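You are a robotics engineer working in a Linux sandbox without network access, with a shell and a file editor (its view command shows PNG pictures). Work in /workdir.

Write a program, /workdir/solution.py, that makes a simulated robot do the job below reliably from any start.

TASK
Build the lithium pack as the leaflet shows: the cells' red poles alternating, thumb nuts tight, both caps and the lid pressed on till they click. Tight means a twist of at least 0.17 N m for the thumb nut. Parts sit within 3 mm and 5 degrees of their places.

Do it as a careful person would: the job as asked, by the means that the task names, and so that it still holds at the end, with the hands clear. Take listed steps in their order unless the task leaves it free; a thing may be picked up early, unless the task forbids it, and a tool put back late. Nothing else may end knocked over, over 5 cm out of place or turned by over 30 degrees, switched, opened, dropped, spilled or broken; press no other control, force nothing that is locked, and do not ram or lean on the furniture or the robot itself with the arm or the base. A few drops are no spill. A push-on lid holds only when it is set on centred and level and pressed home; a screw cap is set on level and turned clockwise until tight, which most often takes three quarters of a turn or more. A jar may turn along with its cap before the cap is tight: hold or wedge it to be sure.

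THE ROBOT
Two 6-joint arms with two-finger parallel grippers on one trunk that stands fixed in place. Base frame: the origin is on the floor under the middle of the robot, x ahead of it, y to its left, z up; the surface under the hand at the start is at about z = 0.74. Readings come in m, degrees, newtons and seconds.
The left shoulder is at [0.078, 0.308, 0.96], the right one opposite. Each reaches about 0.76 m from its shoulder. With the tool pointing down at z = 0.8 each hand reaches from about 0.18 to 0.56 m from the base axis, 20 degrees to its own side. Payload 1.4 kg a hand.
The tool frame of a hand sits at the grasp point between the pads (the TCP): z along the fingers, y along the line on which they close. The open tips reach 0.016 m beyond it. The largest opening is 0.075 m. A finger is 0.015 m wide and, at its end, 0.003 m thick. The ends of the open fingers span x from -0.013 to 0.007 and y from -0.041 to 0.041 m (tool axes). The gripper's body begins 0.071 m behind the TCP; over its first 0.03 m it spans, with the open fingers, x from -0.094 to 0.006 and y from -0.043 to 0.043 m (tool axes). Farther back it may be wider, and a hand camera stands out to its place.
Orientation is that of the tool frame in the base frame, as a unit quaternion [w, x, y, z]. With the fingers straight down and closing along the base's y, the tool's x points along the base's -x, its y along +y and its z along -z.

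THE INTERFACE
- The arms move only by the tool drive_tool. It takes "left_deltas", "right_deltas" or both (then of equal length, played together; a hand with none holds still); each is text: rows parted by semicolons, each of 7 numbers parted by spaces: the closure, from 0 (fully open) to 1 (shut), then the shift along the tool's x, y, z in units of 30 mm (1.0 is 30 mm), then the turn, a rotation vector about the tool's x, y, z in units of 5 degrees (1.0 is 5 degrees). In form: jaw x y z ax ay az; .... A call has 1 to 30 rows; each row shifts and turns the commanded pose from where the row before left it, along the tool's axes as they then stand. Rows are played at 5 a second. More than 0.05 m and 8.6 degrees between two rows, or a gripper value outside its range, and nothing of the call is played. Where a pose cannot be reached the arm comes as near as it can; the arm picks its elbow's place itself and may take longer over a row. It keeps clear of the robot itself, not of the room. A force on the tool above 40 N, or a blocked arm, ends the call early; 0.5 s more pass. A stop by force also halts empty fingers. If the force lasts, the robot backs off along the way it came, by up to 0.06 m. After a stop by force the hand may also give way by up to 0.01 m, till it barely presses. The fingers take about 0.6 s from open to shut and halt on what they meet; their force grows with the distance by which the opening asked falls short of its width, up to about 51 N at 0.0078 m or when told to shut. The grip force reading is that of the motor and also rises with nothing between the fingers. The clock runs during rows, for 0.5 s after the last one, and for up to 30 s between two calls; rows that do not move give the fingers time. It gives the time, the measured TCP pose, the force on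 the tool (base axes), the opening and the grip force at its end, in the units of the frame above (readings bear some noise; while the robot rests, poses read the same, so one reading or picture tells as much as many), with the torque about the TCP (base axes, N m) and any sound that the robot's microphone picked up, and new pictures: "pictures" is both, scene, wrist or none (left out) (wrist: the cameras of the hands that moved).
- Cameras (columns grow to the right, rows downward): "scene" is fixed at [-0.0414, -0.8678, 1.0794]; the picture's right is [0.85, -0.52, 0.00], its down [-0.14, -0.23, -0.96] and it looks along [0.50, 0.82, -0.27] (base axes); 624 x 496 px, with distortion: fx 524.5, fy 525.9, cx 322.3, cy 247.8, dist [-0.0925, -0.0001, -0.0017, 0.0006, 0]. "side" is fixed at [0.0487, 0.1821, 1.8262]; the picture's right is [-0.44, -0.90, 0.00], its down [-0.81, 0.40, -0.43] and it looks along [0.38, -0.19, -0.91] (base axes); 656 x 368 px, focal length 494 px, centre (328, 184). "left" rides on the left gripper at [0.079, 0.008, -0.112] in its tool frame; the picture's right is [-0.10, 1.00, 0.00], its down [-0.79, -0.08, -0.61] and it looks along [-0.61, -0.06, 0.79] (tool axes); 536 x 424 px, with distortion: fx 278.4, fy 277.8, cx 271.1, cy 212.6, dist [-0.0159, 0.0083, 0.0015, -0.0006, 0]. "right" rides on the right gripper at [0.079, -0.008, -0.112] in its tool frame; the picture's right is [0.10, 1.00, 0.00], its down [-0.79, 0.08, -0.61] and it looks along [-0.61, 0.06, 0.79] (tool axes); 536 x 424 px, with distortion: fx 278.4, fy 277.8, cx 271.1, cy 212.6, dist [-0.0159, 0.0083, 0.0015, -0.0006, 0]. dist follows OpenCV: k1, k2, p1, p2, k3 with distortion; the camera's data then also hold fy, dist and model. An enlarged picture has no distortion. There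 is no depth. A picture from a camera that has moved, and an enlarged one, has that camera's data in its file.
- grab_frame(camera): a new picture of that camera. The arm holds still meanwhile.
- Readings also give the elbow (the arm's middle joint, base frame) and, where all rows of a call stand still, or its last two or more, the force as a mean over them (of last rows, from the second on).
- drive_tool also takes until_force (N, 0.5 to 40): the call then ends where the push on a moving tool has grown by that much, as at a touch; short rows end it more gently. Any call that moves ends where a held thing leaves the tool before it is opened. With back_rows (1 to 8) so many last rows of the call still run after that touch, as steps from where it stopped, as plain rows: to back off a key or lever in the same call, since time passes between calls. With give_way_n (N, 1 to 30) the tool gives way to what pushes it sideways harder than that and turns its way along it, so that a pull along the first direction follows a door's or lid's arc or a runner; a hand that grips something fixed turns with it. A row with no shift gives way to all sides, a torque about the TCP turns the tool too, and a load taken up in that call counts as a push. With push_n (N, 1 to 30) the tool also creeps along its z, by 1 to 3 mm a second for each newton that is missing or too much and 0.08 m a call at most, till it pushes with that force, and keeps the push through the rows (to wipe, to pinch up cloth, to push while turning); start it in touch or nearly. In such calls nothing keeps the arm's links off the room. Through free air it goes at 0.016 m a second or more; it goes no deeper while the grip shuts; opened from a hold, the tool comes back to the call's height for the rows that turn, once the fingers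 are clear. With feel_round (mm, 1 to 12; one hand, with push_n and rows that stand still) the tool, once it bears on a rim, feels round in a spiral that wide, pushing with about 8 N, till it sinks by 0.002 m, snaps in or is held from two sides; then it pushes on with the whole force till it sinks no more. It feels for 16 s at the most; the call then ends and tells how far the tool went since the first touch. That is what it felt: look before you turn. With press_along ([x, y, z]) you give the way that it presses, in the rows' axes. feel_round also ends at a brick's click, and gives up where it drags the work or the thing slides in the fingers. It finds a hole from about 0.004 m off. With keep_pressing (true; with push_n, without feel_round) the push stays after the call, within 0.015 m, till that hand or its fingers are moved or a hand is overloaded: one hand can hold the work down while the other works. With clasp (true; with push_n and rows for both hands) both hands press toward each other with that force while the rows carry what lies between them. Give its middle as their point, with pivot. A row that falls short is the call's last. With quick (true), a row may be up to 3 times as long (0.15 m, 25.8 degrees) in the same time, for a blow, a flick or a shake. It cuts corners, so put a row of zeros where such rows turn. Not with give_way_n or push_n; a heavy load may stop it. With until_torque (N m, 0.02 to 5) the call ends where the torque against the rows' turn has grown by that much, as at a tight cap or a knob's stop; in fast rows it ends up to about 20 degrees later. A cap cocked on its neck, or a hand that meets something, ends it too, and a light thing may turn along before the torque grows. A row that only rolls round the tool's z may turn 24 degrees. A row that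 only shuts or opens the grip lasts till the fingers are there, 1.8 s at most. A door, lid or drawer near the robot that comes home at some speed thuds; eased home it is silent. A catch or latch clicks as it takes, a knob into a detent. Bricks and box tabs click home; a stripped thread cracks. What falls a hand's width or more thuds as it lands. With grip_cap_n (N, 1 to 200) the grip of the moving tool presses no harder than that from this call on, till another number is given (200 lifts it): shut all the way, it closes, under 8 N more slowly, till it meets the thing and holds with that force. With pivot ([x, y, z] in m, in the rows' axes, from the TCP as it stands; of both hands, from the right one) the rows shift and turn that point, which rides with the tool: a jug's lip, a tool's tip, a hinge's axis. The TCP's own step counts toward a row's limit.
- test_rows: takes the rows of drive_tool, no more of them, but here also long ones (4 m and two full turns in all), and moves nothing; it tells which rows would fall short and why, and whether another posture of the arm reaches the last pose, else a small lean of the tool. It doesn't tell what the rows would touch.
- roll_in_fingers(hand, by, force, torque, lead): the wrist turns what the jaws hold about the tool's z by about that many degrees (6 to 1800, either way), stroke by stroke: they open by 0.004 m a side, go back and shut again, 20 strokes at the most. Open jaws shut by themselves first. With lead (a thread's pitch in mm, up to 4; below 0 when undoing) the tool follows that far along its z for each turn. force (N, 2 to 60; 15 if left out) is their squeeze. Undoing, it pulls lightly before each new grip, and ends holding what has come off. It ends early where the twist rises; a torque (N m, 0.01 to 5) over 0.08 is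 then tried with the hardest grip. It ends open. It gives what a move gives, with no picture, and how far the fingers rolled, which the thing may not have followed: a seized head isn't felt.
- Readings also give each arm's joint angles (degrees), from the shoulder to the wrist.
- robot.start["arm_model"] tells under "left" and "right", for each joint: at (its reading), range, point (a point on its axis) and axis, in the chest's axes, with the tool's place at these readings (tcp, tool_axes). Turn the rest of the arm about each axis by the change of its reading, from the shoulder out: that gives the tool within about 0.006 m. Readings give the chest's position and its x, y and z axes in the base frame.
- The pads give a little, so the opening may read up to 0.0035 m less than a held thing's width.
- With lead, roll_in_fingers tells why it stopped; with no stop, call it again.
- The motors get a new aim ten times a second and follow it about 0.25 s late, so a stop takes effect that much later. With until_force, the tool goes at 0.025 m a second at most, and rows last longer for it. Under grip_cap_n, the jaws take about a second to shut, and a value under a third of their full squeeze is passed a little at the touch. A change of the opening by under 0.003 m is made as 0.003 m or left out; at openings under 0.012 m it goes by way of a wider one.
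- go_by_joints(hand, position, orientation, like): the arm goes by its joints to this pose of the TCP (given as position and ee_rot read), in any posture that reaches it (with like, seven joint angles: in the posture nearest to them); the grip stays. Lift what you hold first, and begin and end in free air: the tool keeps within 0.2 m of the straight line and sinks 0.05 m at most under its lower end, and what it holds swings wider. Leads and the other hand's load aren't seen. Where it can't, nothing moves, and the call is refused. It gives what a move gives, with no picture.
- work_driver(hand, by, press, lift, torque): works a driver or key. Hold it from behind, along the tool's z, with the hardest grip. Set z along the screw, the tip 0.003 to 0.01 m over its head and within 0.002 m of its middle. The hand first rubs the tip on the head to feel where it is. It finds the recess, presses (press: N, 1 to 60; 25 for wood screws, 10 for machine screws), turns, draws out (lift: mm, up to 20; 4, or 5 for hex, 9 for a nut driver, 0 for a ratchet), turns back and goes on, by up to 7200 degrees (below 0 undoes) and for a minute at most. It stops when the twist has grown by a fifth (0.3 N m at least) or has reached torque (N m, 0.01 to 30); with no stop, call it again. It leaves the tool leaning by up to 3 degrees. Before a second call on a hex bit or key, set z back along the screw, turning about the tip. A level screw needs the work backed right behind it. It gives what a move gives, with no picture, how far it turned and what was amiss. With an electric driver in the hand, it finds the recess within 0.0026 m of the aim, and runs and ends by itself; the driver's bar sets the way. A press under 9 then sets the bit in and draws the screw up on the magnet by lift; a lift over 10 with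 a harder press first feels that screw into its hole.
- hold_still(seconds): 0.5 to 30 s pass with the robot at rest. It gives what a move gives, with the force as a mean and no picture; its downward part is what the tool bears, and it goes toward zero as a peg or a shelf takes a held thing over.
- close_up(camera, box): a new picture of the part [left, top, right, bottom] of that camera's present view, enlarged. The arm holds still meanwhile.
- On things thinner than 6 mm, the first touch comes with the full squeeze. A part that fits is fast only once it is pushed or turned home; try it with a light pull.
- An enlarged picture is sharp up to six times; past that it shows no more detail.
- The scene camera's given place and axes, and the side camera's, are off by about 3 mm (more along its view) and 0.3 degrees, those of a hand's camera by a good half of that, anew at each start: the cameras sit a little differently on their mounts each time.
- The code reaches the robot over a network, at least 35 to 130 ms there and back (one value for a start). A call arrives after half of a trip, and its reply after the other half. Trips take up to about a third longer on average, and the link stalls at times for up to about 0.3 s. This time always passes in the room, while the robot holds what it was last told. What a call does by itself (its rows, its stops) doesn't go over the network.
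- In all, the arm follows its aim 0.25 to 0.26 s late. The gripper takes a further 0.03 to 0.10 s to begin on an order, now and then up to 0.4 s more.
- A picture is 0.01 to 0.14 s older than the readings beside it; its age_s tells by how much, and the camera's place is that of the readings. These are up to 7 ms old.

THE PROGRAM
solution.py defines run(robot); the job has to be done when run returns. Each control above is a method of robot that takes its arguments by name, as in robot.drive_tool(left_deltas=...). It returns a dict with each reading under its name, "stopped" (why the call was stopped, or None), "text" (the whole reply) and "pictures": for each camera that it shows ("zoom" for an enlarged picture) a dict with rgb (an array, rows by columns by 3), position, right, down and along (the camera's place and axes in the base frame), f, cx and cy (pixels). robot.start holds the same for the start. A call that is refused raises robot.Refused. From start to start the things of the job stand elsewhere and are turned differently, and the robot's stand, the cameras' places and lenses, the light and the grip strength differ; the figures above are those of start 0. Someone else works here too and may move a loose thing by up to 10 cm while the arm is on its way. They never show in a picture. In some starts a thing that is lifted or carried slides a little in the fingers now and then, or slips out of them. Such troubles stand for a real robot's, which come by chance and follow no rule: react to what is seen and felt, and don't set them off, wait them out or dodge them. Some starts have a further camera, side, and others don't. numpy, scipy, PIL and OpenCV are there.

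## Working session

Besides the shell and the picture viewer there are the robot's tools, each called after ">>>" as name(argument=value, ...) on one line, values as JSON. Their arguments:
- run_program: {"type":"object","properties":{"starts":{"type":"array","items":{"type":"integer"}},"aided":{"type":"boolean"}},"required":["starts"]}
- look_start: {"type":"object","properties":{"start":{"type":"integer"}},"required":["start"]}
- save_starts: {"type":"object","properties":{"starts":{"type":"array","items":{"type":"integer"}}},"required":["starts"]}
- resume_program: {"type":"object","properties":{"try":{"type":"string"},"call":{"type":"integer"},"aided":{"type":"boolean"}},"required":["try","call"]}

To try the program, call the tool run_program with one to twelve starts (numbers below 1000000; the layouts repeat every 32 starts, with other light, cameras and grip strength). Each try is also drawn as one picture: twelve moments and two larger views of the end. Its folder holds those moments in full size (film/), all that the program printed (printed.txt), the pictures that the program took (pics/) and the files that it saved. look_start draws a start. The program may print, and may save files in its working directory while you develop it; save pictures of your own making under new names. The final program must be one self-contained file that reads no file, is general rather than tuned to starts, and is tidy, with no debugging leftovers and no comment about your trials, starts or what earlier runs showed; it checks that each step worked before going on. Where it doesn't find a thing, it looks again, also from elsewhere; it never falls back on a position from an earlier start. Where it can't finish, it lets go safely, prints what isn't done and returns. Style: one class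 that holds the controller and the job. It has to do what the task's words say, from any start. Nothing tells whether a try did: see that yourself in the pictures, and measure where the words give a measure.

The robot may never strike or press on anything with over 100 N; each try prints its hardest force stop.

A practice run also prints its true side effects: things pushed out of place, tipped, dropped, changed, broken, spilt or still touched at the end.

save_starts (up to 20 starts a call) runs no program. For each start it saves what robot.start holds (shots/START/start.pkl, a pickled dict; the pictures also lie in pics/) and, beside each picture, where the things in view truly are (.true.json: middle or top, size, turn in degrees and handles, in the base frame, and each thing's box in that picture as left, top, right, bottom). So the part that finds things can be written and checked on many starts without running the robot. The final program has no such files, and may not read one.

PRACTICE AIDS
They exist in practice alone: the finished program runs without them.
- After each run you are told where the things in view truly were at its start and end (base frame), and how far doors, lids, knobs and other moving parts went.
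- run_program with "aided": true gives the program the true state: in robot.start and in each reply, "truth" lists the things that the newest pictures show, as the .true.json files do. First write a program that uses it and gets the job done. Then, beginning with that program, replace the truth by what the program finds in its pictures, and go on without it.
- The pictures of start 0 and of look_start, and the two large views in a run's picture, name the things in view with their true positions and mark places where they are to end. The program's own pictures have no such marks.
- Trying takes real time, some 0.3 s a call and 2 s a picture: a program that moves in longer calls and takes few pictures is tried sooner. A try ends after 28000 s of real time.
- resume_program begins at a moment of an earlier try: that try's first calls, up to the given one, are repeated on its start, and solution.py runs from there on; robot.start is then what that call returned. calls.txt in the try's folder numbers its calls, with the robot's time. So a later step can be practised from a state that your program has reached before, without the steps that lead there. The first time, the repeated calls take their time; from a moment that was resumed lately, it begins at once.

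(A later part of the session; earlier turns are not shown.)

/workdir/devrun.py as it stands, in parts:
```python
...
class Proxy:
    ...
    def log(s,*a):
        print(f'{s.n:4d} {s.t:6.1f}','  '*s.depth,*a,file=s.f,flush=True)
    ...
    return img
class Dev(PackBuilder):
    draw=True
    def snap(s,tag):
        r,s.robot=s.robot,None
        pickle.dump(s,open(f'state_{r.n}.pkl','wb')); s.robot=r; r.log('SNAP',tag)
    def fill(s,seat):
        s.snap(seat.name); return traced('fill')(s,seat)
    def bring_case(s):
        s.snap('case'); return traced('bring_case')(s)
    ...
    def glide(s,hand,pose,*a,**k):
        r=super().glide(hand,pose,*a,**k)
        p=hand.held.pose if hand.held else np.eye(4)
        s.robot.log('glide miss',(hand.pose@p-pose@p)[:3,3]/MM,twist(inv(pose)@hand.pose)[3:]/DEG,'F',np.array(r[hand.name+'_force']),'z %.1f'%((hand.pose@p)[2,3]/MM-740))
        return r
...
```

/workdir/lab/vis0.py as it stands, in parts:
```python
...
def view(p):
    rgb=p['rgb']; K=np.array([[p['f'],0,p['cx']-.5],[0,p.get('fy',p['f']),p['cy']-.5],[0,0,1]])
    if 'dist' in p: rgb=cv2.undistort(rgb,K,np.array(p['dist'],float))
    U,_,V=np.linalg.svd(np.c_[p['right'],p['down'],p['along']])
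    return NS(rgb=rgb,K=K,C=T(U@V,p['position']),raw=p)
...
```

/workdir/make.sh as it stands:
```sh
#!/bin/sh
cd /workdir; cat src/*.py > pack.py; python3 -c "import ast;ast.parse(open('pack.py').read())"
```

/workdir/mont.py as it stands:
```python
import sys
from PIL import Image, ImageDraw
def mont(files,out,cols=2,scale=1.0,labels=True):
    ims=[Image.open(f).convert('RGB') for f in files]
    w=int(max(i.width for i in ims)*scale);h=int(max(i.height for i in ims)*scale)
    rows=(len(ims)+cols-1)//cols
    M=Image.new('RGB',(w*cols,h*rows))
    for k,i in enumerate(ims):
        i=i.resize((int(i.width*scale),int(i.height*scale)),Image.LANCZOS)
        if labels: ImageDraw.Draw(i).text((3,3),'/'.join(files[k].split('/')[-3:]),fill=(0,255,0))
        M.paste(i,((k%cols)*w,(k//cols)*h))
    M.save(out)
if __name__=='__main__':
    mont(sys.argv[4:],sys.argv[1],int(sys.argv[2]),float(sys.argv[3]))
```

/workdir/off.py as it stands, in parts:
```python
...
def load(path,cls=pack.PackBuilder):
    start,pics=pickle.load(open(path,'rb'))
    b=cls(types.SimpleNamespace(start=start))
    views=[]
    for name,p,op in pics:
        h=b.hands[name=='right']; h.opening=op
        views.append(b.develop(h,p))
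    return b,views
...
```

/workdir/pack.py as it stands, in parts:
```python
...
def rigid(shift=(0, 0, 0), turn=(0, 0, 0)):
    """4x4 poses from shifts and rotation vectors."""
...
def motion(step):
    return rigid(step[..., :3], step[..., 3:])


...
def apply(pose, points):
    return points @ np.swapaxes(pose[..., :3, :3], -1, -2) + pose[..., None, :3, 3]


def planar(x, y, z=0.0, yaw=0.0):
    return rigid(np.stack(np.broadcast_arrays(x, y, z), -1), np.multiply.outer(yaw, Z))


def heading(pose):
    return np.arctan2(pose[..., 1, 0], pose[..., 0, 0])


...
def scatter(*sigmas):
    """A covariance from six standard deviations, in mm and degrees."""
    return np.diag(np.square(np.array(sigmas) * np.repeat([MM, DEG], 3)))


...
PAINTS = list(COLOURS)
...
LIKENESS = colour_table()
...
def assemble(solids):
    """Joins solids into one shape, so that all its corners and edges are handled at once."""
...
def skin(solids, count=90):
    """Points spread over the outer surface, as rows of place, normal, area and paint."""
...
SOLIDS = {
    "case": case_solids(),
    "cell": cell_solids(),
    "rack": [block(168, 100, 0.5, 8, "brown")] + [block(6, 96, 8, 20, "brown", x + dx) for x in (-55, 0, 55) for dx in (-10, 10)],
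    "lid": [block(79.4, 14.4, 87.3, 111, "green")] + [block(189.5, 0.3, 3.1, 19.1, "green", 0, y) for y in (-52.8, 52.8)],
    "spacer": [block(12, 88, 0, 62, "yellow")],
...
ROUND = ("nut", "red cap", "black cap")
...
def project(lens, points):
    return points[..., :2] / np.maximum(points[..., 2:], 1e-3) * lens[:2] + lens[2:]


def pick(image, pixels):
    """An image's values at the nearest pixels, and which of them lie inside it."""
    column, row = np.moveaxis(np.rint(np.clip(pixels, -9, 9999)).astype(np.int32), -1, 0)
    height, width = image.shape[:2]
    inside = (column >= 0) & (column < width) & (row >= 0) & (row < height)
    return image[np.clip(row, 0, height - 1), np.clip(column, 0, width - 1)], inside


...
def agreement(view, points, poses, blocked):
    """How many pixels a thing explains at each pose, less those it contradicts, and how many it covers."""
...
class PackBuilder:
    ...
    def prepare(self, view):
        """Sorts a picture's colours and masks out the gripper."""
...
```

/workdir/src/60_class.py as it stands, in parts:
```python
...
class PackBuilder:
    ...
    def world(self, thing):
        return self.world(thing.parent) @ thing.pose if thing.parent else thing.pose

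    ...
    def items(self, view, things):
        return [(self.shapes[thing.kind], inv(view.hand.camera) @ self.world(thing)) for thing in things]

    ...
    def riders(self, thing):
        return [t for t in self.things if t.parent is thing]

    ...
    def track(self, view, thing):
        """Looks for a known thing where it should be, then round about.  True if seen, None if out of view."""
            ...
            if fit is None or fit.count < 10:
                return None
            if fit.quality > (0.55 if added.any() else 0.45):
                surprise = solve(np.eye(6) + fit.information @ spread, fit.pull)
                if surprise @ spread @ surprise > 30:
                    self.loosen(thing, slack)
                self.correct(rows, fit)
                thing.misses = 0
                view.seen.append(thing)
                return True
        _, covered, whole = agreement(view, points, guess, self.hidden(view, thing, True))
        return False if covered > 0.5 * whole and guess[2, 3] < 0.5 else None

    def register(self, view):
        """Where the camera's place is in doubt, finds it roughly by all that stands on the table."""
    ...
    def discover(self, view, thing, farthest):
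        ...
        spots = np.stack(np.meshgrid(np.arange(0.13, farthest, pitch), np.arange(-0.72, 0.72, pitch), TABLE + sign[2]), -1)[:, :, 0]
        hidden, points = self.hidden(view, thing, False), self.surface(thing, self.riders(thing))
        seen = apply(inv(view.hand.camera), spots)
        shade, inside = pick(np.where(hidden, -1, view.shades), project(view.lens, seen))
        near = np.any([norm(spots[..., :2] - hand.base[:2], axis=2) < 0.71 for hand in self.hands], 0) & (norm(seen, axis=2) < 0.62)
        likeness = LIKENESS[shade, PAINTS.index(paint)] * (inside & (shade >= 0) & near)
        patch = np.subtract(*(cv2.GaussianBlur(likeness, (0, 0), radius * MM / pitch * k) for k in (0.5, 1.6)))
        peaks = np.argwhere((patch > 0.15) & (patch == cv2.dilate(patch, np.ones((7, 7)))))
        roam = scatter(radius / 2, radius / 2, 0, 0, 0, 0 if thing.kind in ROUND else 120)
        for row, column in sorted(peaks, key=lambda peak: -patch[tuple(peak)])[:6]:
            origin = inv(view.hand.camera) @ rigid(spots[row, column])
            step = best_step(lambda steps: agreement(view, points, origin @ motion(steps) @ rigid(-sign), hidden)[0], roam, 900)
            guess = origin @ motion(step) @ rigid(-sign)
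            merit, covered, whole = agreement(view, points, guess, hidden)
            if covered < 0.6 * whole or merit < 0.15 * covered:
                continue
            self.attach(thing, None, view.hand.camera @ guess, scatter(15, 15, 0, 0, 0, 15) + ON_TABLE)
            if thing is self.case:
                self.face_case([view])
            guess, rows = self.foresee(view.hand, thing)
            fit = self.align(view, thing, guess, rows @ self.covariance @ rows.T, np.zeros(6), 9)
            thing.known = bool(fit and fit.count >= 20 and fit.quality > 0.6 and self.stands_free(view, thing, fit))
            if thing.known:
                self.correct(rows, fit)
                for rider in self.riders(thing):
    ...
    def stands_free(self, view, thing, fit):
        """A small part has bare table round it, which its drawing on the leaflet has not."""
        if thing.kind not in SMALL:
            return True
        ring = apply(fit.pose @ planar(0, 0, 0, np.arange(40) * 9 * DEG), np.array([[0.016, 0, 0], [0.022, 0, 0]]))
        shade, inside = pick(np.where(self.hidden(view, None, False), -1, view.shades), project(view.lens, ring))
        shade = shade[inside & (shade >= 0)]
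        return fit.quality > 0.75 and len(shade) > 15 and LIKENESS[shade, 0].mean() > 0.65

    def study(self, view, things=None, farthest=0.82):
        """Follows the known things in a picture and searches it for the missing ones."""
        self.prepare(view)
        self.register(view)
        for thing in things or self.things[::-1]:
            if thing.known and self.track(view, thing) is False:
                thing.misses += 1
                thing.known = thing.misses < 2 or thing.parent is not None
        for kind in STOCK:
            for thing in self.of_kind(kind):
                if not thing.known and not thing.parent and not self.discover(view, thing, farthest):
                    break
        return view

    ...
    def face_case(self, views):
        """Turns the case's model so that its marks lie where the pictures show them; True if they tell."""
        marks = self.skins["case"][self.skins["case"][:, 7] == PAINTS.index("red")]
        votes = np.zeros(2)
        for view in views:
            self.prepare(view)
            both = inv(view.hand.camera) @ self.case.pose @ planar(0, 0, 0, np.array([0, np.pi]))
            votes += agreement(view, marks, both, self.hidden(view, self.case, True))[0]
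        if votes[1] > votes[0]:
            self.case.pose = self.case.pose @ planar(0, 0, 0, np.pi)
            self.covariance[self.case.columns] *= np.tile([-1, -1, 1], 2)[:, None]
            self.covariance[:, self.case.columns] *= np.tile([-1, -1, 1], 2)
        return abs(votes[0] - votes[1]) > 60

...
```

View /workdir/tmp/m.png

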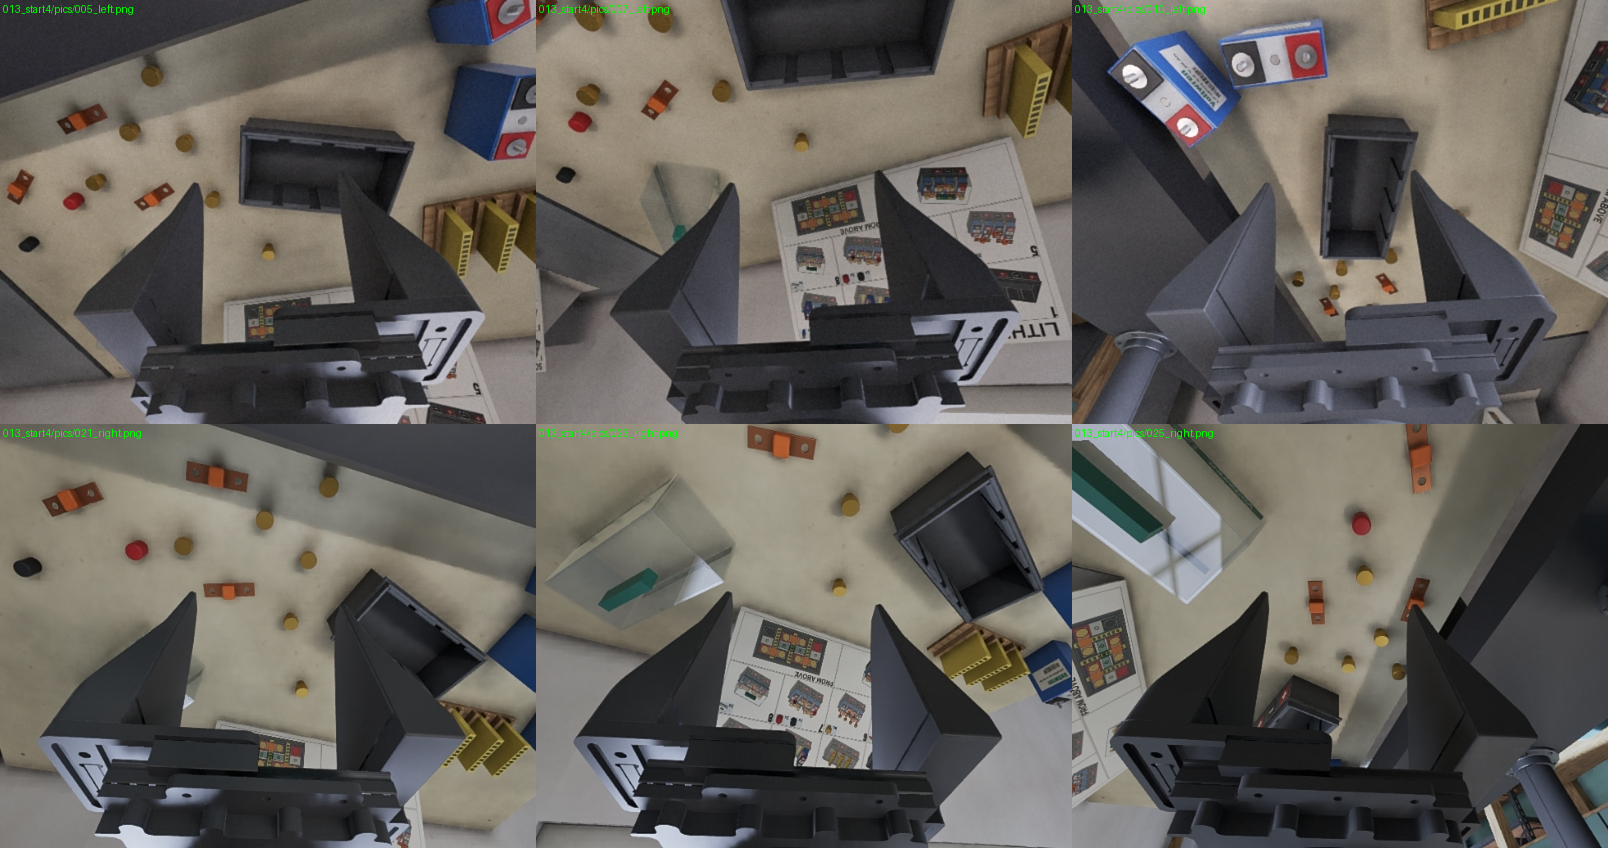

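```bash
cd /workdir; df -h . | tail -1; python3 - <<'EOF'
p='/workdir/src/60_class.py'; s=open(p).read()
s=s.replace('''        return fit.quality > 0.75 and len(shade) > 15 and LIKENESS[shade, 0].mean() > 0.65''',
'''        grounds = [0] if self.world(thing)[0, 3] > 0.53 else [0, PAINTS.index("white")]
        return fit.quality > 0.75 and len(shade) > 15 and LIKENESS[shade][:, grounds].max(1).mean() > 0.65''')
s=s.replace('''            guess = origin @ motion(step) @ rigid(-sign)
            merit, covered, whole = agreement(view, points, guess, hidden)
''','''            guess = origin @ motion(step) @ rigid(-sign)
            if thing in (self.case, self.rack) and np.cos(heading(view.hand.camera @ guess) - heading(last)) < 0:
                guess = guess @ planar(0, 0, 0, np.pi)
            merit, covered, whole = agreement(view, points, guess, hidden)
''')
s=s.replace('''        roam = scatter(radius / 2, radius / 2, 0, 0, 0, 0 if thing.kind in ROUND else 120)
''','''        roam, last = scatter(radius / 2, radius / 2, 0, 0, 0, 0 if thing.kind in ROUND else 120), thing.pose
''')
s=s.replace('''                view.seen.append(thing)
                return True
        return False

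    def stands_free''','''                view.seen.append(thing)
                return True
        thing.pose = last
        return False

    def stands_free''')
s=s.replace('''            if thing.known and self.track(view, thing) is False:
''','''            if thing.known and self.track(view, thing) is False and not any(rider in view.seen for rider in self.riders(thing)):
''')
s=s.replace('''        if votes[1] > votes[0]:''','''        if votes[1] > votes[0] + 15:''')
open(p,'w').write(s)
p='/workdir/devrun.py'; s=open(p).read()
s=s.replace('''    def snap(s,tag):''','''    keep=True
    def __getstate__(s): return {k:v for k,v in s.__dict__.items() if k not in('robot','shapes','skins')}
    def __setstate__(s,d):
        s.__dict__.update(d); s.robot=None
        if not SHAPES: SHAPES.update(shapes={kind: assemble(solids) for kind, solids in SOLIDS.items()},skins={kind: skin(solids) for kind, solids in SOLIDS.items()})
        s.__dict__.update(SHAPES)
    def develop(s,hand,p):
        if s.keep and s.robot:
            os.makedirs('looks',exist_ok=True); q=dict(p); q['rgb']=cv2.imencode('.png',p['rgb'])[1]
            pickle.dump((s,hand,q),open(f'looks/{s.robot.n:04d}.pkl','wb'))
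        return super().develop(hand,p)
    def snap(s,tag):''')
s=s.replace("class Dev(PackBuilder):","SHAPES={}\nclass Dev(PackBuilder):")
s=s.replace('''        r,s.robot=s.robot,None
        pickle.dump(s,open(f'state_{r.n}.pkl','wb')); s.robot=r; r.log('SNAP',tag)''','''        pickle.dump(s,open(f'state_{s.robot.n}.pkl','wb')); s.robot.log('SNAP',tag)''')
s+='''def replay(run,n):
    """builder before look n of a run, and the view"""
    b,hand,p=pickle.load(open(f'/workdir/runs/{run}/looks/{n:04d}.pkl','rb')); p['rgb']=cv2.imdecode(p['rgb'],1)
    return b,b.develop(hand,p)
'''
open(p,'w').write(s)
EOF
./make.sh
```

```text
/dev/vda        252G  2.5G   79G   4% /
```

>>> run_program(starts=[4])

```text
start 4: the program ran to its end; ended at 301 s after 265 calls; force stops 0; side effects: none; picture: runs/014_start4/film.png
truly, at the start (base frame, m): cell case middle [0.34, 0.124, 0.774], turned 70.0 degrees; lithium cell middle [0.457, 0.495, 0.798], turned -79.0 degrees; lithium cell middle [0.308, 0.318, 0.798], turned 81.0 degrees; lithium cell middle [0.206, 0.313, 0.798], turned 17.0 degrees; lithium cell middle [0.233, 0.504, 0.798], turned -110.0 degrees; air spacer middle [0.508, 0.409, 0.779], turned -91.0 degrees; air spacer middle [0.507, 0.354, 0.779], turned -91.0 degrees; air spacer middle [0.506, 0.299, 0.779], turned -91.0 degrees; bus bar middle [0.342, -0.136, 0.747], turned 106.0 degrees; bus bar middle [0.274, -0.342, 0.747], turned 121.0 degrees; bus bar middle [0.206, -0.175, 0.747], turned 94.0 degrees; thumb nut middle [0.236, -0.11, 0.752], turned 97.0 degrees; thumb nut middle [0.291, -0.202, 0.752], turned 111.0 degrees; thumb nut middle [0.362, -0.039, 0.752], turned -112.0 degrees; thumb nut middle [0.269, -0.043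, 0.752], turned -66.0 degrees; thumb nut middle [0.183, -0.047, 0.752], turned -47.0 degrees
truly, at the end (base frame, m): cell case middle [0.34, 0.124, 0.774], turned 70.0 degrees; lithium cell middle [0.332, 0.099, 0.803], turned -110.0 degrees; lithium cell middle [0.315, 0.054, 0.803], turned 70.0 degrees; lithium cell middle [0.349, 0.147, 0.803], turned 70.0 degrees; lithium cell middle [0.366, 0.195, 0.803], turned -110.0 degrees; air spacer middle [0.324, 0.076, 0.776], turned -110.0 degrees; air spacer middle [0.34, 0.124, 0.776], turned -110.0 degrees; air spacer middle [0.357, 0.171, 0.776], turned -110.0 degrees; bus bar middle [0.299, 0.086, 0.857], turned -109.0 degrees; bus bar middle [0.274, -0.342, 0.747], turned 121.0 degrees; bus bar middle [0.206, -0.175, 0.747], turned 94.0 degrees; thumb nut middle [0.236, -0.11, 0.752], turned 97.0 degrees; thumb nut middle [0.291, -0.202, 0.752], turned 111.0 degrees; thumb nut middle [0.362, -0.039, 0.752], turned -112.0 degrees; thumb nut middle [0.269, -0.043, 0.752], turned -66.0 degrees; thumb nut middle [0.482, 0.015, 0.752], turned 172.0 degrees
~~~~~~~~~~~~~~~~~~~~~~^^^^^^^^^^
  File "/workdir/pack.py", line 1312, in take
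    self.watch(hand, thing)
    ~~~~~~~~~~^^^^^^^^^^^^^
  File "/workdir/pack.py", line 1288, in watch
    raise RuntimeError(f"the {thing.kind} is not where it should be")
RuntimeError: the bar is not where it should be
```

```bash
cd /workdir; grep -v "travel\|SNAP" runs/014_start4/log.txt | sed 's/  */ /g; s/| missed \[\]//; s/glide miss/g/' | cut -c1-170 | awk '$1<62 || ($1>=215)' | head -150; grep PLACED runs/014_start4/log.txt
```

```text
 0 0.0 survey
 28 44.5 search 1
 28 44.5 bring_case
 28 44.5 fill spacer at (-50, 0)
 28 44.5 take [left spacer 7 tilt 10 cost 0.2 skew [0. 0. 0.] spot None]
 29 56.1 jaws 26.0 -> 25.8 0.1
 31 59.2 look left cpu 0.1 seen spacer9 spacer8 spacer7 cell4 rack1  
 31 59.2 line_up left spacer 7 0.0015
 32 60.2 g [1.6 1.5 1.9] [ 0. -0.3 -0.3] F [0.4 0.3 0. ] z 93.9
 33 61.0 g [0.4 1. 1.1] [ 0.1 -0.3 0.1] F [ 0.2 0.1 -0.3] z 93.1
 34 61.0 look left cpu 0.1 seen spacer9 spacer8 spacer7 cell4 rack1  
 35 62.3 g [0.4 0.7 1.3] [ 0.1 -0.1 0.2] F [7.2 2.1 0.3] z 67.4
 35 62.3 line_up left spacer 7 0.0012
 36 62.3 look left cpu 0.1 seen spacer9 spacer8 spacer7 cell4 rack1  
 37 63.4 jaws 0.0 -> 11.1 51.9
 37 63.4 lift left
 38 64.8 g [-3.9 -0.8 -5.6] [0.2 1.1 0.3] F [-5.7 -0.6 -2.1] z 33.2
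 39 64.8 look left cpu 0.1 seen spacer9 spacer8 spacer7 cell4 rack1  in hand [-0.2 -0.1 0.4 0.2 -0.3 -0.3]
 39 64.8 insert [left spacer 7 tilt 10 cost 0.2 skew [0. 0. 0.] spot None] spacer at (-50, 0)
 41 70.2 look left cpu 0.1 seen redcap19 nut18 nut16 nut15 nut14 bar10 spacer7 lid6 case0  in hand [-0.1 -0.1 0.3 0.2 -0.3 -0.3]
 41 70.2 line_up left spacer 7 0.0006 
 42 71.2 g [-0.4 0.7 1.2] [ 0.1 -0.1 0.1] F [ 0.5 -0.2 0.7] z 73.5
 43 72.0 g [-0.6 -0.4 -0.9] [ 0.1 -0. 0.2] F [ 2.9 -1. -0.2] z 71.4
 44 72.7 g [-0.3 -0.6 -1. ] [-0.3 -0. -0.2] F [-2.1 1.4 -0.6] z 71.3
 45 73.5 g [-0.2 -0.7 -0.4] [-0.3 -0.1 -0.2] F [-0.9 1.4 -0.3] z 71.9
 46 74.3 g [-0.7 -1.6 0.4] [0. 0.4 0.3] F [ 0.3 -0.8 2. ] z 72.7
 47 74.3 look left cpu 0.1 seen redcap19 nut18 nut16 nut15 nut14 bar10 spacer7 lid6 case0  in hand [-0.2 -0.1 0.3 0.1 -0.3 -0.3]
 48 75.3 g [-0.9 -0.9 -1.9] [0.1 0.3 0.3] F [ 0.7 -1.1 -0.3] z 70.4
 49 76.0 g [-0.7 -1.3 -1.3] [0.1 0.2 0.1] F [ 0.3 -0.8 -1. ] z 71.1
 50 76.8 g [-0.3 -0.1 -1.2] [ 0. 0.2 -0.2] F [ 0.3 -0.7 -1.4] z 71.1
 51 76.8 look left cpu 0.1 seen redcap19 nut18 nut16 nut15 nut14 bar10 spacer7 lid6 case0  in hand [-0.2 -0.1 0.2 0.1 -0.3 -0.3]
 52 78.6 g [ 0.6 -0.9 5.9] [ 0.4 -0.4 -0.2] F [-0.9 0. 0.9] z 59.2
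 53 80.4 g [ 0.8 -1.3 4. ] [ 0.6 -0.4 -0.2] F [0.3 0.5 1.3] z 5.4
 53 80.4 fasten left spacer at (-50, 0)
 53 80.4 let_go left case 0
 53 80.4 bear left 0
 55 82.1 jaws 26.0 -> 26.2 0.0
 56 83.5 g [1. 1.3 0.6] [-0. -0. 0.] F [ 1.3 -0.3 -3.4] z 96.0
 57 83.5 look left cpu 0.1 seen nut17 nut16 nut15 bar10 spacer7 lid6 case0  
 57 83.5 PLACED spacer 7 off seat [-0.6 -2.3 0.8] yaw 180.0 tilt 0.1
 57 83.5 fill spacer at (0, 0)
 57 83.5 take [left spacer 8 tilt 10 cost 0.2 skew [0. 0. 0.] spot None]
 58 84.5 jaws 26.0 -> 26.2 0.1
 60 87.3 look left cpu 0.1 seen spacer9 spacer8 rack1  
 60 87.3 line_up left spacer 8 0.0015
 61 88.2 g [0.1 0.9 2.3] [-0.1 -0.3 -0. ] F [-0.1 -0.2 0.7] z 95.2
 215 241.2 g [-1.5 0.3 0. ] [ 0.1 0.3 -0. ] F [-5.3 1.9 -8.3] z 72.6
 216 242.0 g [-0.4 -0.1 -0.3] [0.2 0.2 0.1] F [ 0.3 0.6 -5.4] z 72.3
 217 242.0 look left cpu 0.2 seen nut17 bar10 lid6 cell5 cell4 cell3 cell2 rack1 case0  in hand [ 0.8 -0. -0.1 -0.2 -0.1 0.1]
 218 243.9 g [ 0.8 -0.1 3.4] [ 0.1 -0.3 0. ] F [-0.2 -0.4 -2.7] z 57.0
 219 245.7 g [ 0.5 -0. 3.5] [ 0.2 -0.4 -0.1] F [ 1.4 -0.8 -1. ] z 5.1
 219 245.7 fasten left cell at (75, 0)
 219 245.7 let_go left case 0
 219 245.7 bear left 0
 221 247.6 jaws 44.0 -> 43.9 0.1
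 222 249.2 g [-2.2 0.6 -3. ] [ 0. -0. 0.] F [ 0.2 -1.1 0.1] z 131.1
 223 249.2 look left cpu 0.2 seen lid6 cell5 cell4 cell3 cell2 rack1 case0  
 223 249.2 PLACED cell 5 off seat [ 0.2 -0.7 0.4] yaw -180.0 tilt 0.1
 223 249.2 fill bar at (-50, 25)
 223 249.2 take [right bar 10 tilt 0 cost 3.0 skew [0. 0. 0.] spot None]
 225 253.5 jaws 27.0 -> 27.4 0.0
 227 257.3 look right cpu 0.1 seen redcap19 nut18 nut16 nut15 bar10 lid6 rack1  
 227 257.3 line_up right bar 10 0.0015
 228 258.2 g [1.3 0.5 0.9] [-0.2 0. 0.3] F [0.3 0.3 0.8] z 36.5
 229 258.2 look right cpu 0.1 seen redcap19 nut18 nut16 nut15 bar10 lid6 rack1  
 230 259.4 g [1.3 1. 0.1] [-0.2 0. 0.4] F [-0.5 -0.9 1. ] z 19.7
 230 259.4 line_up right bar 10 0.0012
 231 260.2 g [ 0.3 -0.5 -0.8] [ 0.2 -0. 0.2] F [-1. 0. -0.7] z 18.8
 232 260.2 look right cpu 0.1 seen nut18 nut16 nut15 bar10  
 233 261.7 jaws 0.0 -> 17.0 51.9
 233 261.7 lift right
 234 262.9 g [-1.7 -1.9 -4.2] [ 0.4 0.3 -0.3] F [ 0.3 0. -0.7] z 18.6
 235 262.9 look right cpu 0.1 seen redcap19 nut18 nut16 nut15 bar10 lid6 rack1  in hand [ 0.3 0. -0.6 -0. -0. -0. ]
 235 262.9 insert [right bar 10 tilt 0 cost 3.0 skew [0. 0. 0.] spot None] bar at (-50, 25)
 237 268.9 look right cpu 0.2 seen nut15 nut14 nut13 bar11 bar10 spacer8 spacer7 cell5 cell4 cell3 cell2 case0  in hand [ 0.1 0.1 -0.4 -0.1 0.1 -0.1]
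 237 268.9 line_up right bar 10 0.0006 
 238 270.0 g [ 1.8 -1.9 -3.2] [-0.4 0.1 0.3] F [ 1.3 3.6 -0.3] z 120.4
 239 270.8 g [-0.3 -0.2 -2. ] [ 0.1 -0.2 -0.1] F [ 4.5 7.8 -0.6] z 121.6
 240 271.6 g [-0.9 -1. -1.7] [-0.1 -0.2 -0.1] F [-1.4 -2.8 -2.1] z 121.8
 241 272.4 g [-1. 0.3 0.8] [ 0. -0.2 -0.1] F [-3.1 -9. -3. ] z 124.3
 242 273.2 g [-1.2 0.8 0.8] [0.2 0.1 0. ] F [ 2. 3.9 -0.3] z 124.4
 243 273.2 look right cpu 0.2 seen nut15 nut14 nut13 bar11 bar10 spacer8 spacer7 cell5 cell4 cell3 cell2 case0  in hand [ 0.1 0.1 -0.3 -0.1 0.2 -0. ]
 244 274.3 g [-1.9 0.5 0.3] [-0. 0.2 -0. ] F [0.2 1.2 1.2] z 123.9
 245 275.0 g [-0.6 -0.4 -0.4] [-0. 0.2 -0. ] F [-3.4 -3. -1.9] z 123.1
 246 275.8 g [-0.2 -0.3 0.5] [ 0.1 0.2 -0. ] F [-0.4 -0.4 -1.2] z 124.1
 247 275.8 look right cpu 0.2 seen nut15 nut14 nut13 bar11 bar10 spacer8 spacer7 cell5 cell4 cell3 cell2 case0  in hand [-0. 0.1 -0.2 -0.1 0.2 -0. ]
 248 276.9 g [0.8 0.2 2.5] [ 0.1 -0.3 -0.1] F [0.5 0.6 0.1] z 126.1
 249 277.7 g [1.4 1.2 1.8] [ 0.3 -0.3 -0.1] F [-0.3 1.2 0.5] z 125.3
 250 278.4 g [ 0.7 -1.9 -2.9] [-0.1 -0.1 0.1] F [0. 3. 2.4] z 120.7
 251 279.2 g [ 0.7 -1.4 -1.6] [-0.1 -0.1 0.1] F [-4.5 -6.7 -1.1] z 122.0
 252 280.0 g [-0.5 -0.8 -1.3] [-0.1 0. 0. ] F [-0.8 -1.8 -1.4] z 122.3
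 253 280.0 look right cpu 0.2 seen nut15 nut14 nut13 bar11 bar10 spacer8 spacer7 cell5 cell4 cell3 cell2 case0  in hand [-0.1 0.1 -0.2 -0.1 0.3 -0. ]
 254 281.9 g [-0.3 -0.2 4.2] [0.3 0.1 0.1] F [ 0.3 -0.2 0. ] z 109.8
 255 282.6 g [-0.4 -0.3 3.4] [0.3 0.1 0.2] F [-0.7 -1.8 0. ] z 110.0
 255 282.6 fasten right bar at (-50, 25)
 255 282.6 let_go right case 0
 255 282.6 bear right 0
 257 284.4 jaws 27.0 -> 27.0 0.0
 258 285.5 g [-1.5 -2.1 -1.8] [-0.4 -0.1 -0.1] F [ 0. -0.7 -3.2] z 148.9
 259 285.5 look right cpu 0.2 seen nut15 nut14 nut13 bar11 bar10 spacer8 spacer7 cell5 cell4 cell3 cell2 case0  
 259 285.5 PLACED bar 10 off seat [ 0.2 0.9 -0.2] yaw 0.3 tilt 0.1
 259 285.5 fill bar at (0, -25)
 259 285.5 take [left bar 11 tilt 0 cost 3.1 skew [0. 0. 0.] spot None]
 262 294.6 jaws 27.0 -> 26.9 0.0
 264 300.3 look left cpu 0.1 seen blackcap20 nut15 | missed ['bar 11', 'bar 12'] 
 265 300.3 look left cpu 0.2 seen blackcap20 nut15 | missed ['bar 11', 'bar 12'] 
 265 300.3 TROUBLE the bar is not where it should be
 265 300.3 Traceback (most recent call last):
 File "/workdir/devrun.py", line 102, in guarded
 try: fn()
 ~~^^
 File "solution.py", line 7, in job
 for seat in b.seats[:10]: b.fill(seat)
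 ~~~~~~^^^^^^
 File "/workdir/devrun.py", line 68, in fill
 s.snap(seat.name); return traced('fill')(s,seat)
 ~~~~~~~~~~~~~~^^^^^^^^
 File "/workdir/devrun.py", line 33, in f
 try: return getattr(PackBuilder,name)(s,*a,**k)
 ~~~~~~~~~~~~~~~~~~~~~~~~~^^^^^^^^^^
 File "/workdir/pack.py", line 1434, in fill
 self.carry(move)
 ~~~~~~~~~~^^^^^^
 File "/workdir/pack.py", line 1408, in carry
 self.take(move)
 ~~~~~~~~~^^^^^^
 File "/workdir/devrun.py", line 33, in f
 try: return getattr(PackBuilder,name)(s,*a,**k)
 ~~~~~~~~~~~~~~~~~~~~~~~~~^^^^^^^^^^
 File "/workdir/pack.py", line 1312, in take
 self.watch(hand, thing)
 ~~~~~~~~~~^^^^^^^^^^^^^
 File "/workdir/pack.py", line 1288, in watch
 raise RuntimeError(f"the {thing.kind} is not where it should be")
RuntimeError: the bar is not where it should be

  57   83.5      PLACED spacer 7 off seat [-0.6 -2.3  0.8] yaw 180.0 tilt 0.1
  79  105.5      PLACED spacer 8 off seat [-0.2 -0.4  0.5] yaw 179.6 tilt 0.1
 102  126.6      PLACED spacer 9 off seat [ 0.  -3.2  1.3] yaw 180.0 tilt 0.3
 130  154.1      PLACED cell 2 off seat [ 0.1 -1.1 -0. ] yaw 0.1 tilt 0.1
 160  183.1      PLACED cell 3 off seat [-0.3 -1.  -0.1] yaw -0.0 tilt 0.1
 185  211.8      PLACED cell 4 off seat [-1.2 -1.5 -0.6] yaw 180.0 tilt 0.2
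 223  249.2      PLACED cell 5 off seat [ 0.2 -0.7  0.4] yaw -180.0 tilt 0.1
 259  285.5      PLACED bar 10 off seat [ 0.2  0.9 -0.2] yaw 0.3 tilt 0.1
```

```bash
cd /workdir; python3 mont.py tmp/m.png 2 1 runs/014_start4/ov/0{051,102,217,247,259,264}.jpg
```

```text
(no output)
```

View /workdir/tmp/m.png

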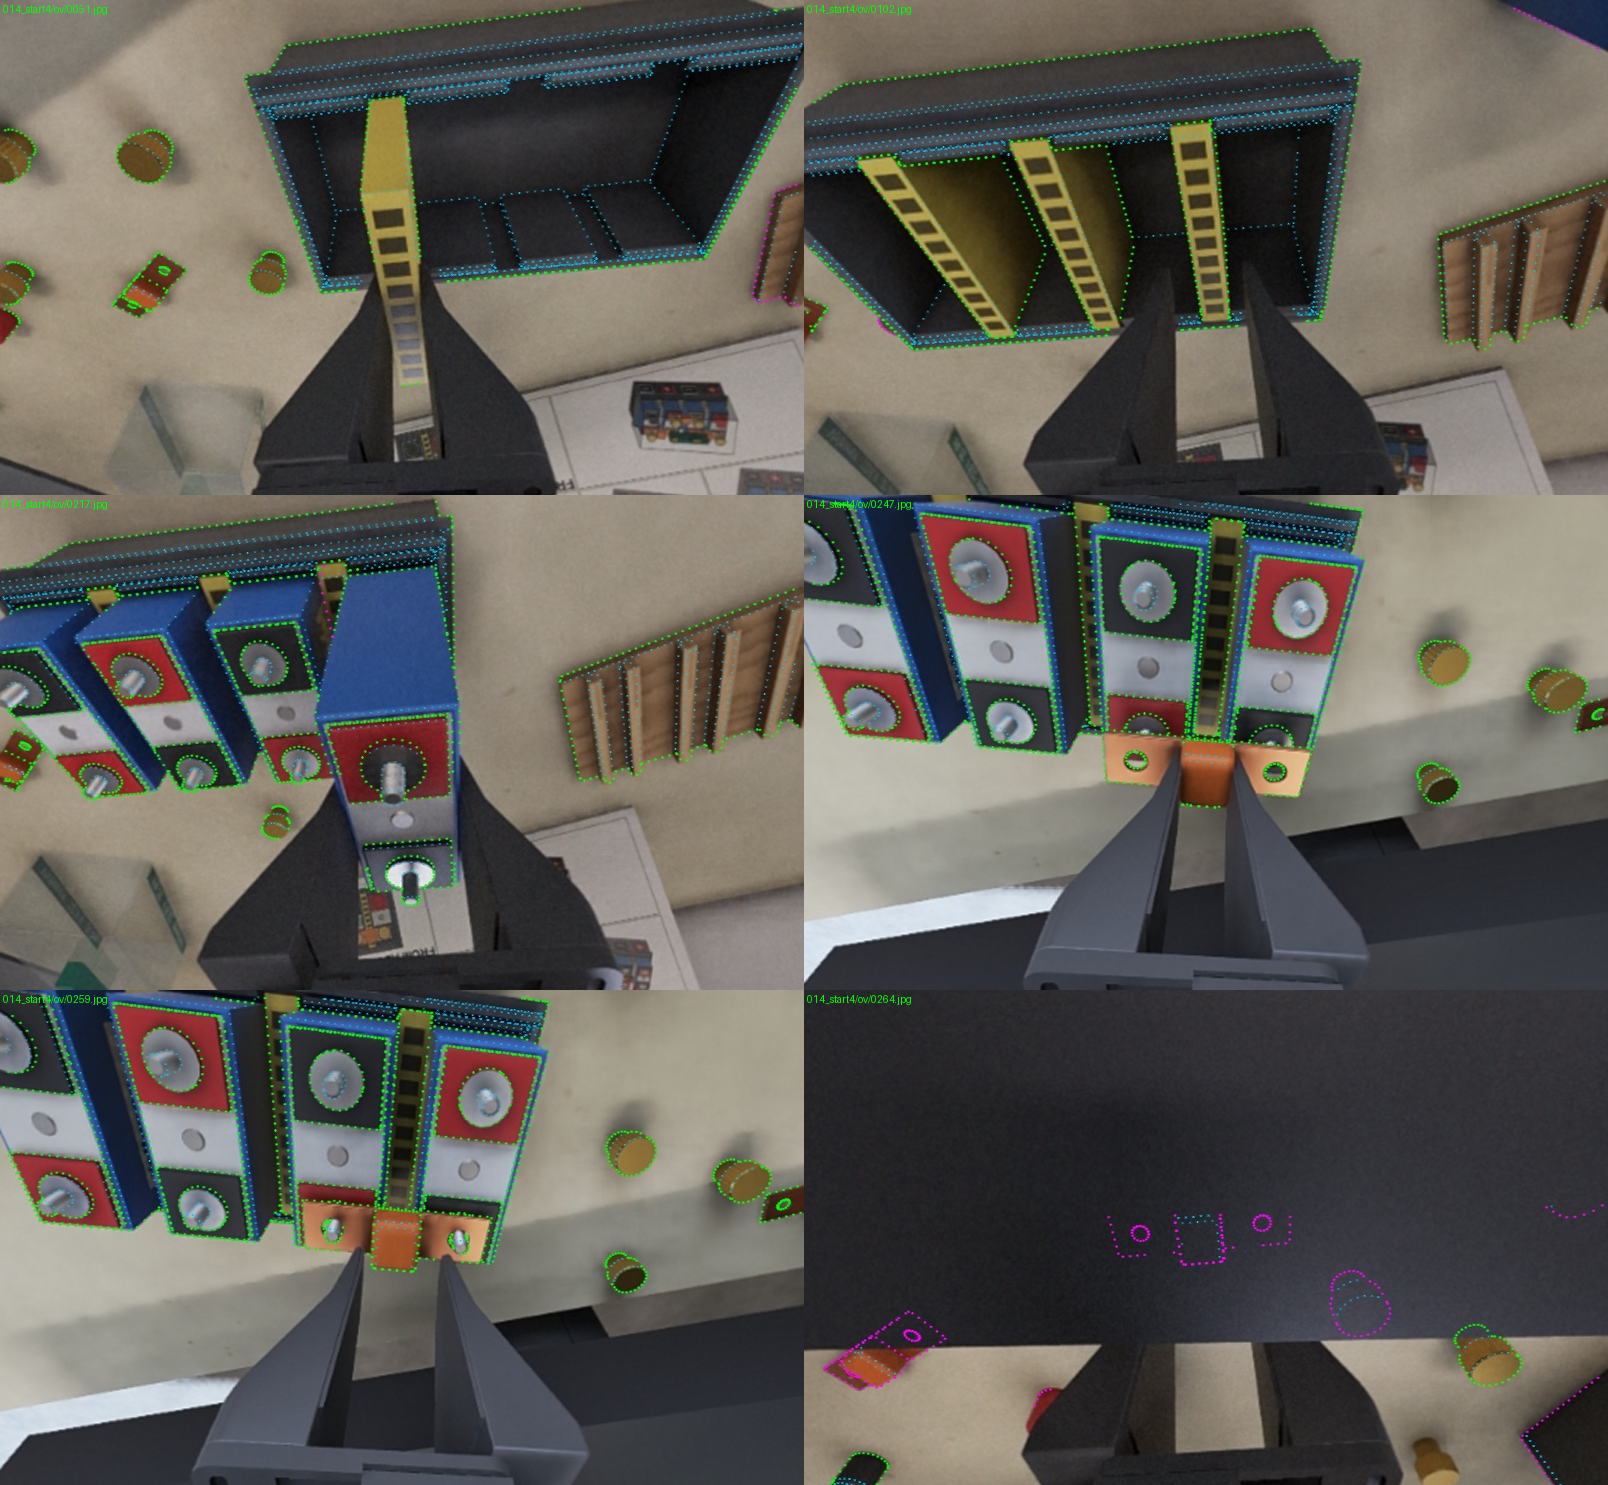

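```bash
cd /workdir; cat > t23.py <<'EOF'
from off import *
import devrun
run='014_start4'
b0=pickle.load(open(f'runs/{run}/state_259.pkl','rb'))
rows=[]
for f in sorted(glob.glob(f'runs/{run}/looks/*.pkl')):
    n=int(f[-8:-4]); b,v=devrun.replay(run,n)
    for h,h0 in zip(b.hands,b0.hands): h.errors=h0.errors.copy(); h.white=h0.white
    b.prepare(v); cam=v.hand.camera
    if cam[2,3]<0.86: continue
    # scan along x on plane z=0.835
    xs=np.arange(0.13,0.22,0.0005); res=[]
    for y in np.arange(-0.45,0.46,0.03):
        P=np.c_[xs,0*xs+y,0*xs+0.835]; s=apply(inv(cam),P)
        if (s[:,2]<0.03).any(): continue
        g,ins=pick(np.where(v.blocked,-1000,v.raw[...,1].astype(float)),project(v.lens,s))
        ok=ins&(g>=0)
        d=(g[8:]-g[:-8])*(ok[8:]&ok[:-8])
        if d.max()>45: res.append((y,xs[4+d.argmax()]))
    if len(res)>2: print(n,v.hand.name,np.round(cam[:3,3],3).tolist(),'x=%.4f'%np.median([r[1] for r in res]),'sd %.4f'%np.std([r[1] for r in res]),len(res),'y %.2f..%.2f'%(res[0][0],res[-1][0]))
EOF
python3 t23.py
```

```text
4 left [0.182, 0.119, 1.118] x=0.1640 sd 0.0219 8 y -0.12..0.30
8 left [0.356, 0.348, 1.092] x=0.1880 sd 0.0067 6 y 0.21..0.36
12 left [0.302, 0.197, 1.092] x=0.1865 sd 0.0093 8 y 0.24..0.45
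14 left [0.18, 0.402, 1.116] x=0.1625 sd 0.0263 3 y 0.33..0.45
17 right [0.192, -0.117, 1.121] x=0.1650 sd 0.0147 11 y -0.18..0.12
21 right [0.361, -0.345, 1.092] x=0.1880 sd 0.0051 7 y -0.39..-0.21
25 right [0.313, -0.195, 1.091] x=0.1805 sd 0.0033 5 y -0.42..-0.24
133 left [0.185, 0.41, 0.967] x=0.2135 sd 0.0224 3 y 0.27..0.33
136 left [0.183, 0.412, 0.96] x=0.2140 sd 0.0235 3 y 0.27..0.33
138 left [0.184, 0.412, 0.928] x=0.2073 sd 0.0186 4 y 0.27..0.39
141 left [0.182, 0.414, 0.964] x=0.1668 sd 0.0146 4 y 0.27..0.36
188 left [0.145, 0.546, 0.966] x=0.1625 sd 0.0027 3 y 0.39..0.45
193 left [0.14, 0.547, 0.96] x=0.1660 sd 0.0124 4 y 0.33..0.45
203 left [0.14, 0.545, 0.966] x=0.1650 sd 0.0037 4 y 0.36..0.45
237 right [0.378, 0.065, 1.002] x=0.2040 sd 0.0144 7 y -0.00..0.42
243 right [0.372, 0.066, 0.995] x=0.2035 sd 0.0078 6 y -0.00..0.39
247 right [0.374, 0.065, 0.995] x=0.2050 sd 0.0076 7 y -0.03..0.39
253 right [0.374, 0.065, 0.993] x=0.2050 sd 0.0083 7 y -0.03..0.39
259 right [0.372, 0.064, 1.0] x=0.2028 sd 0.0087 6 y -0.00..0.39
```

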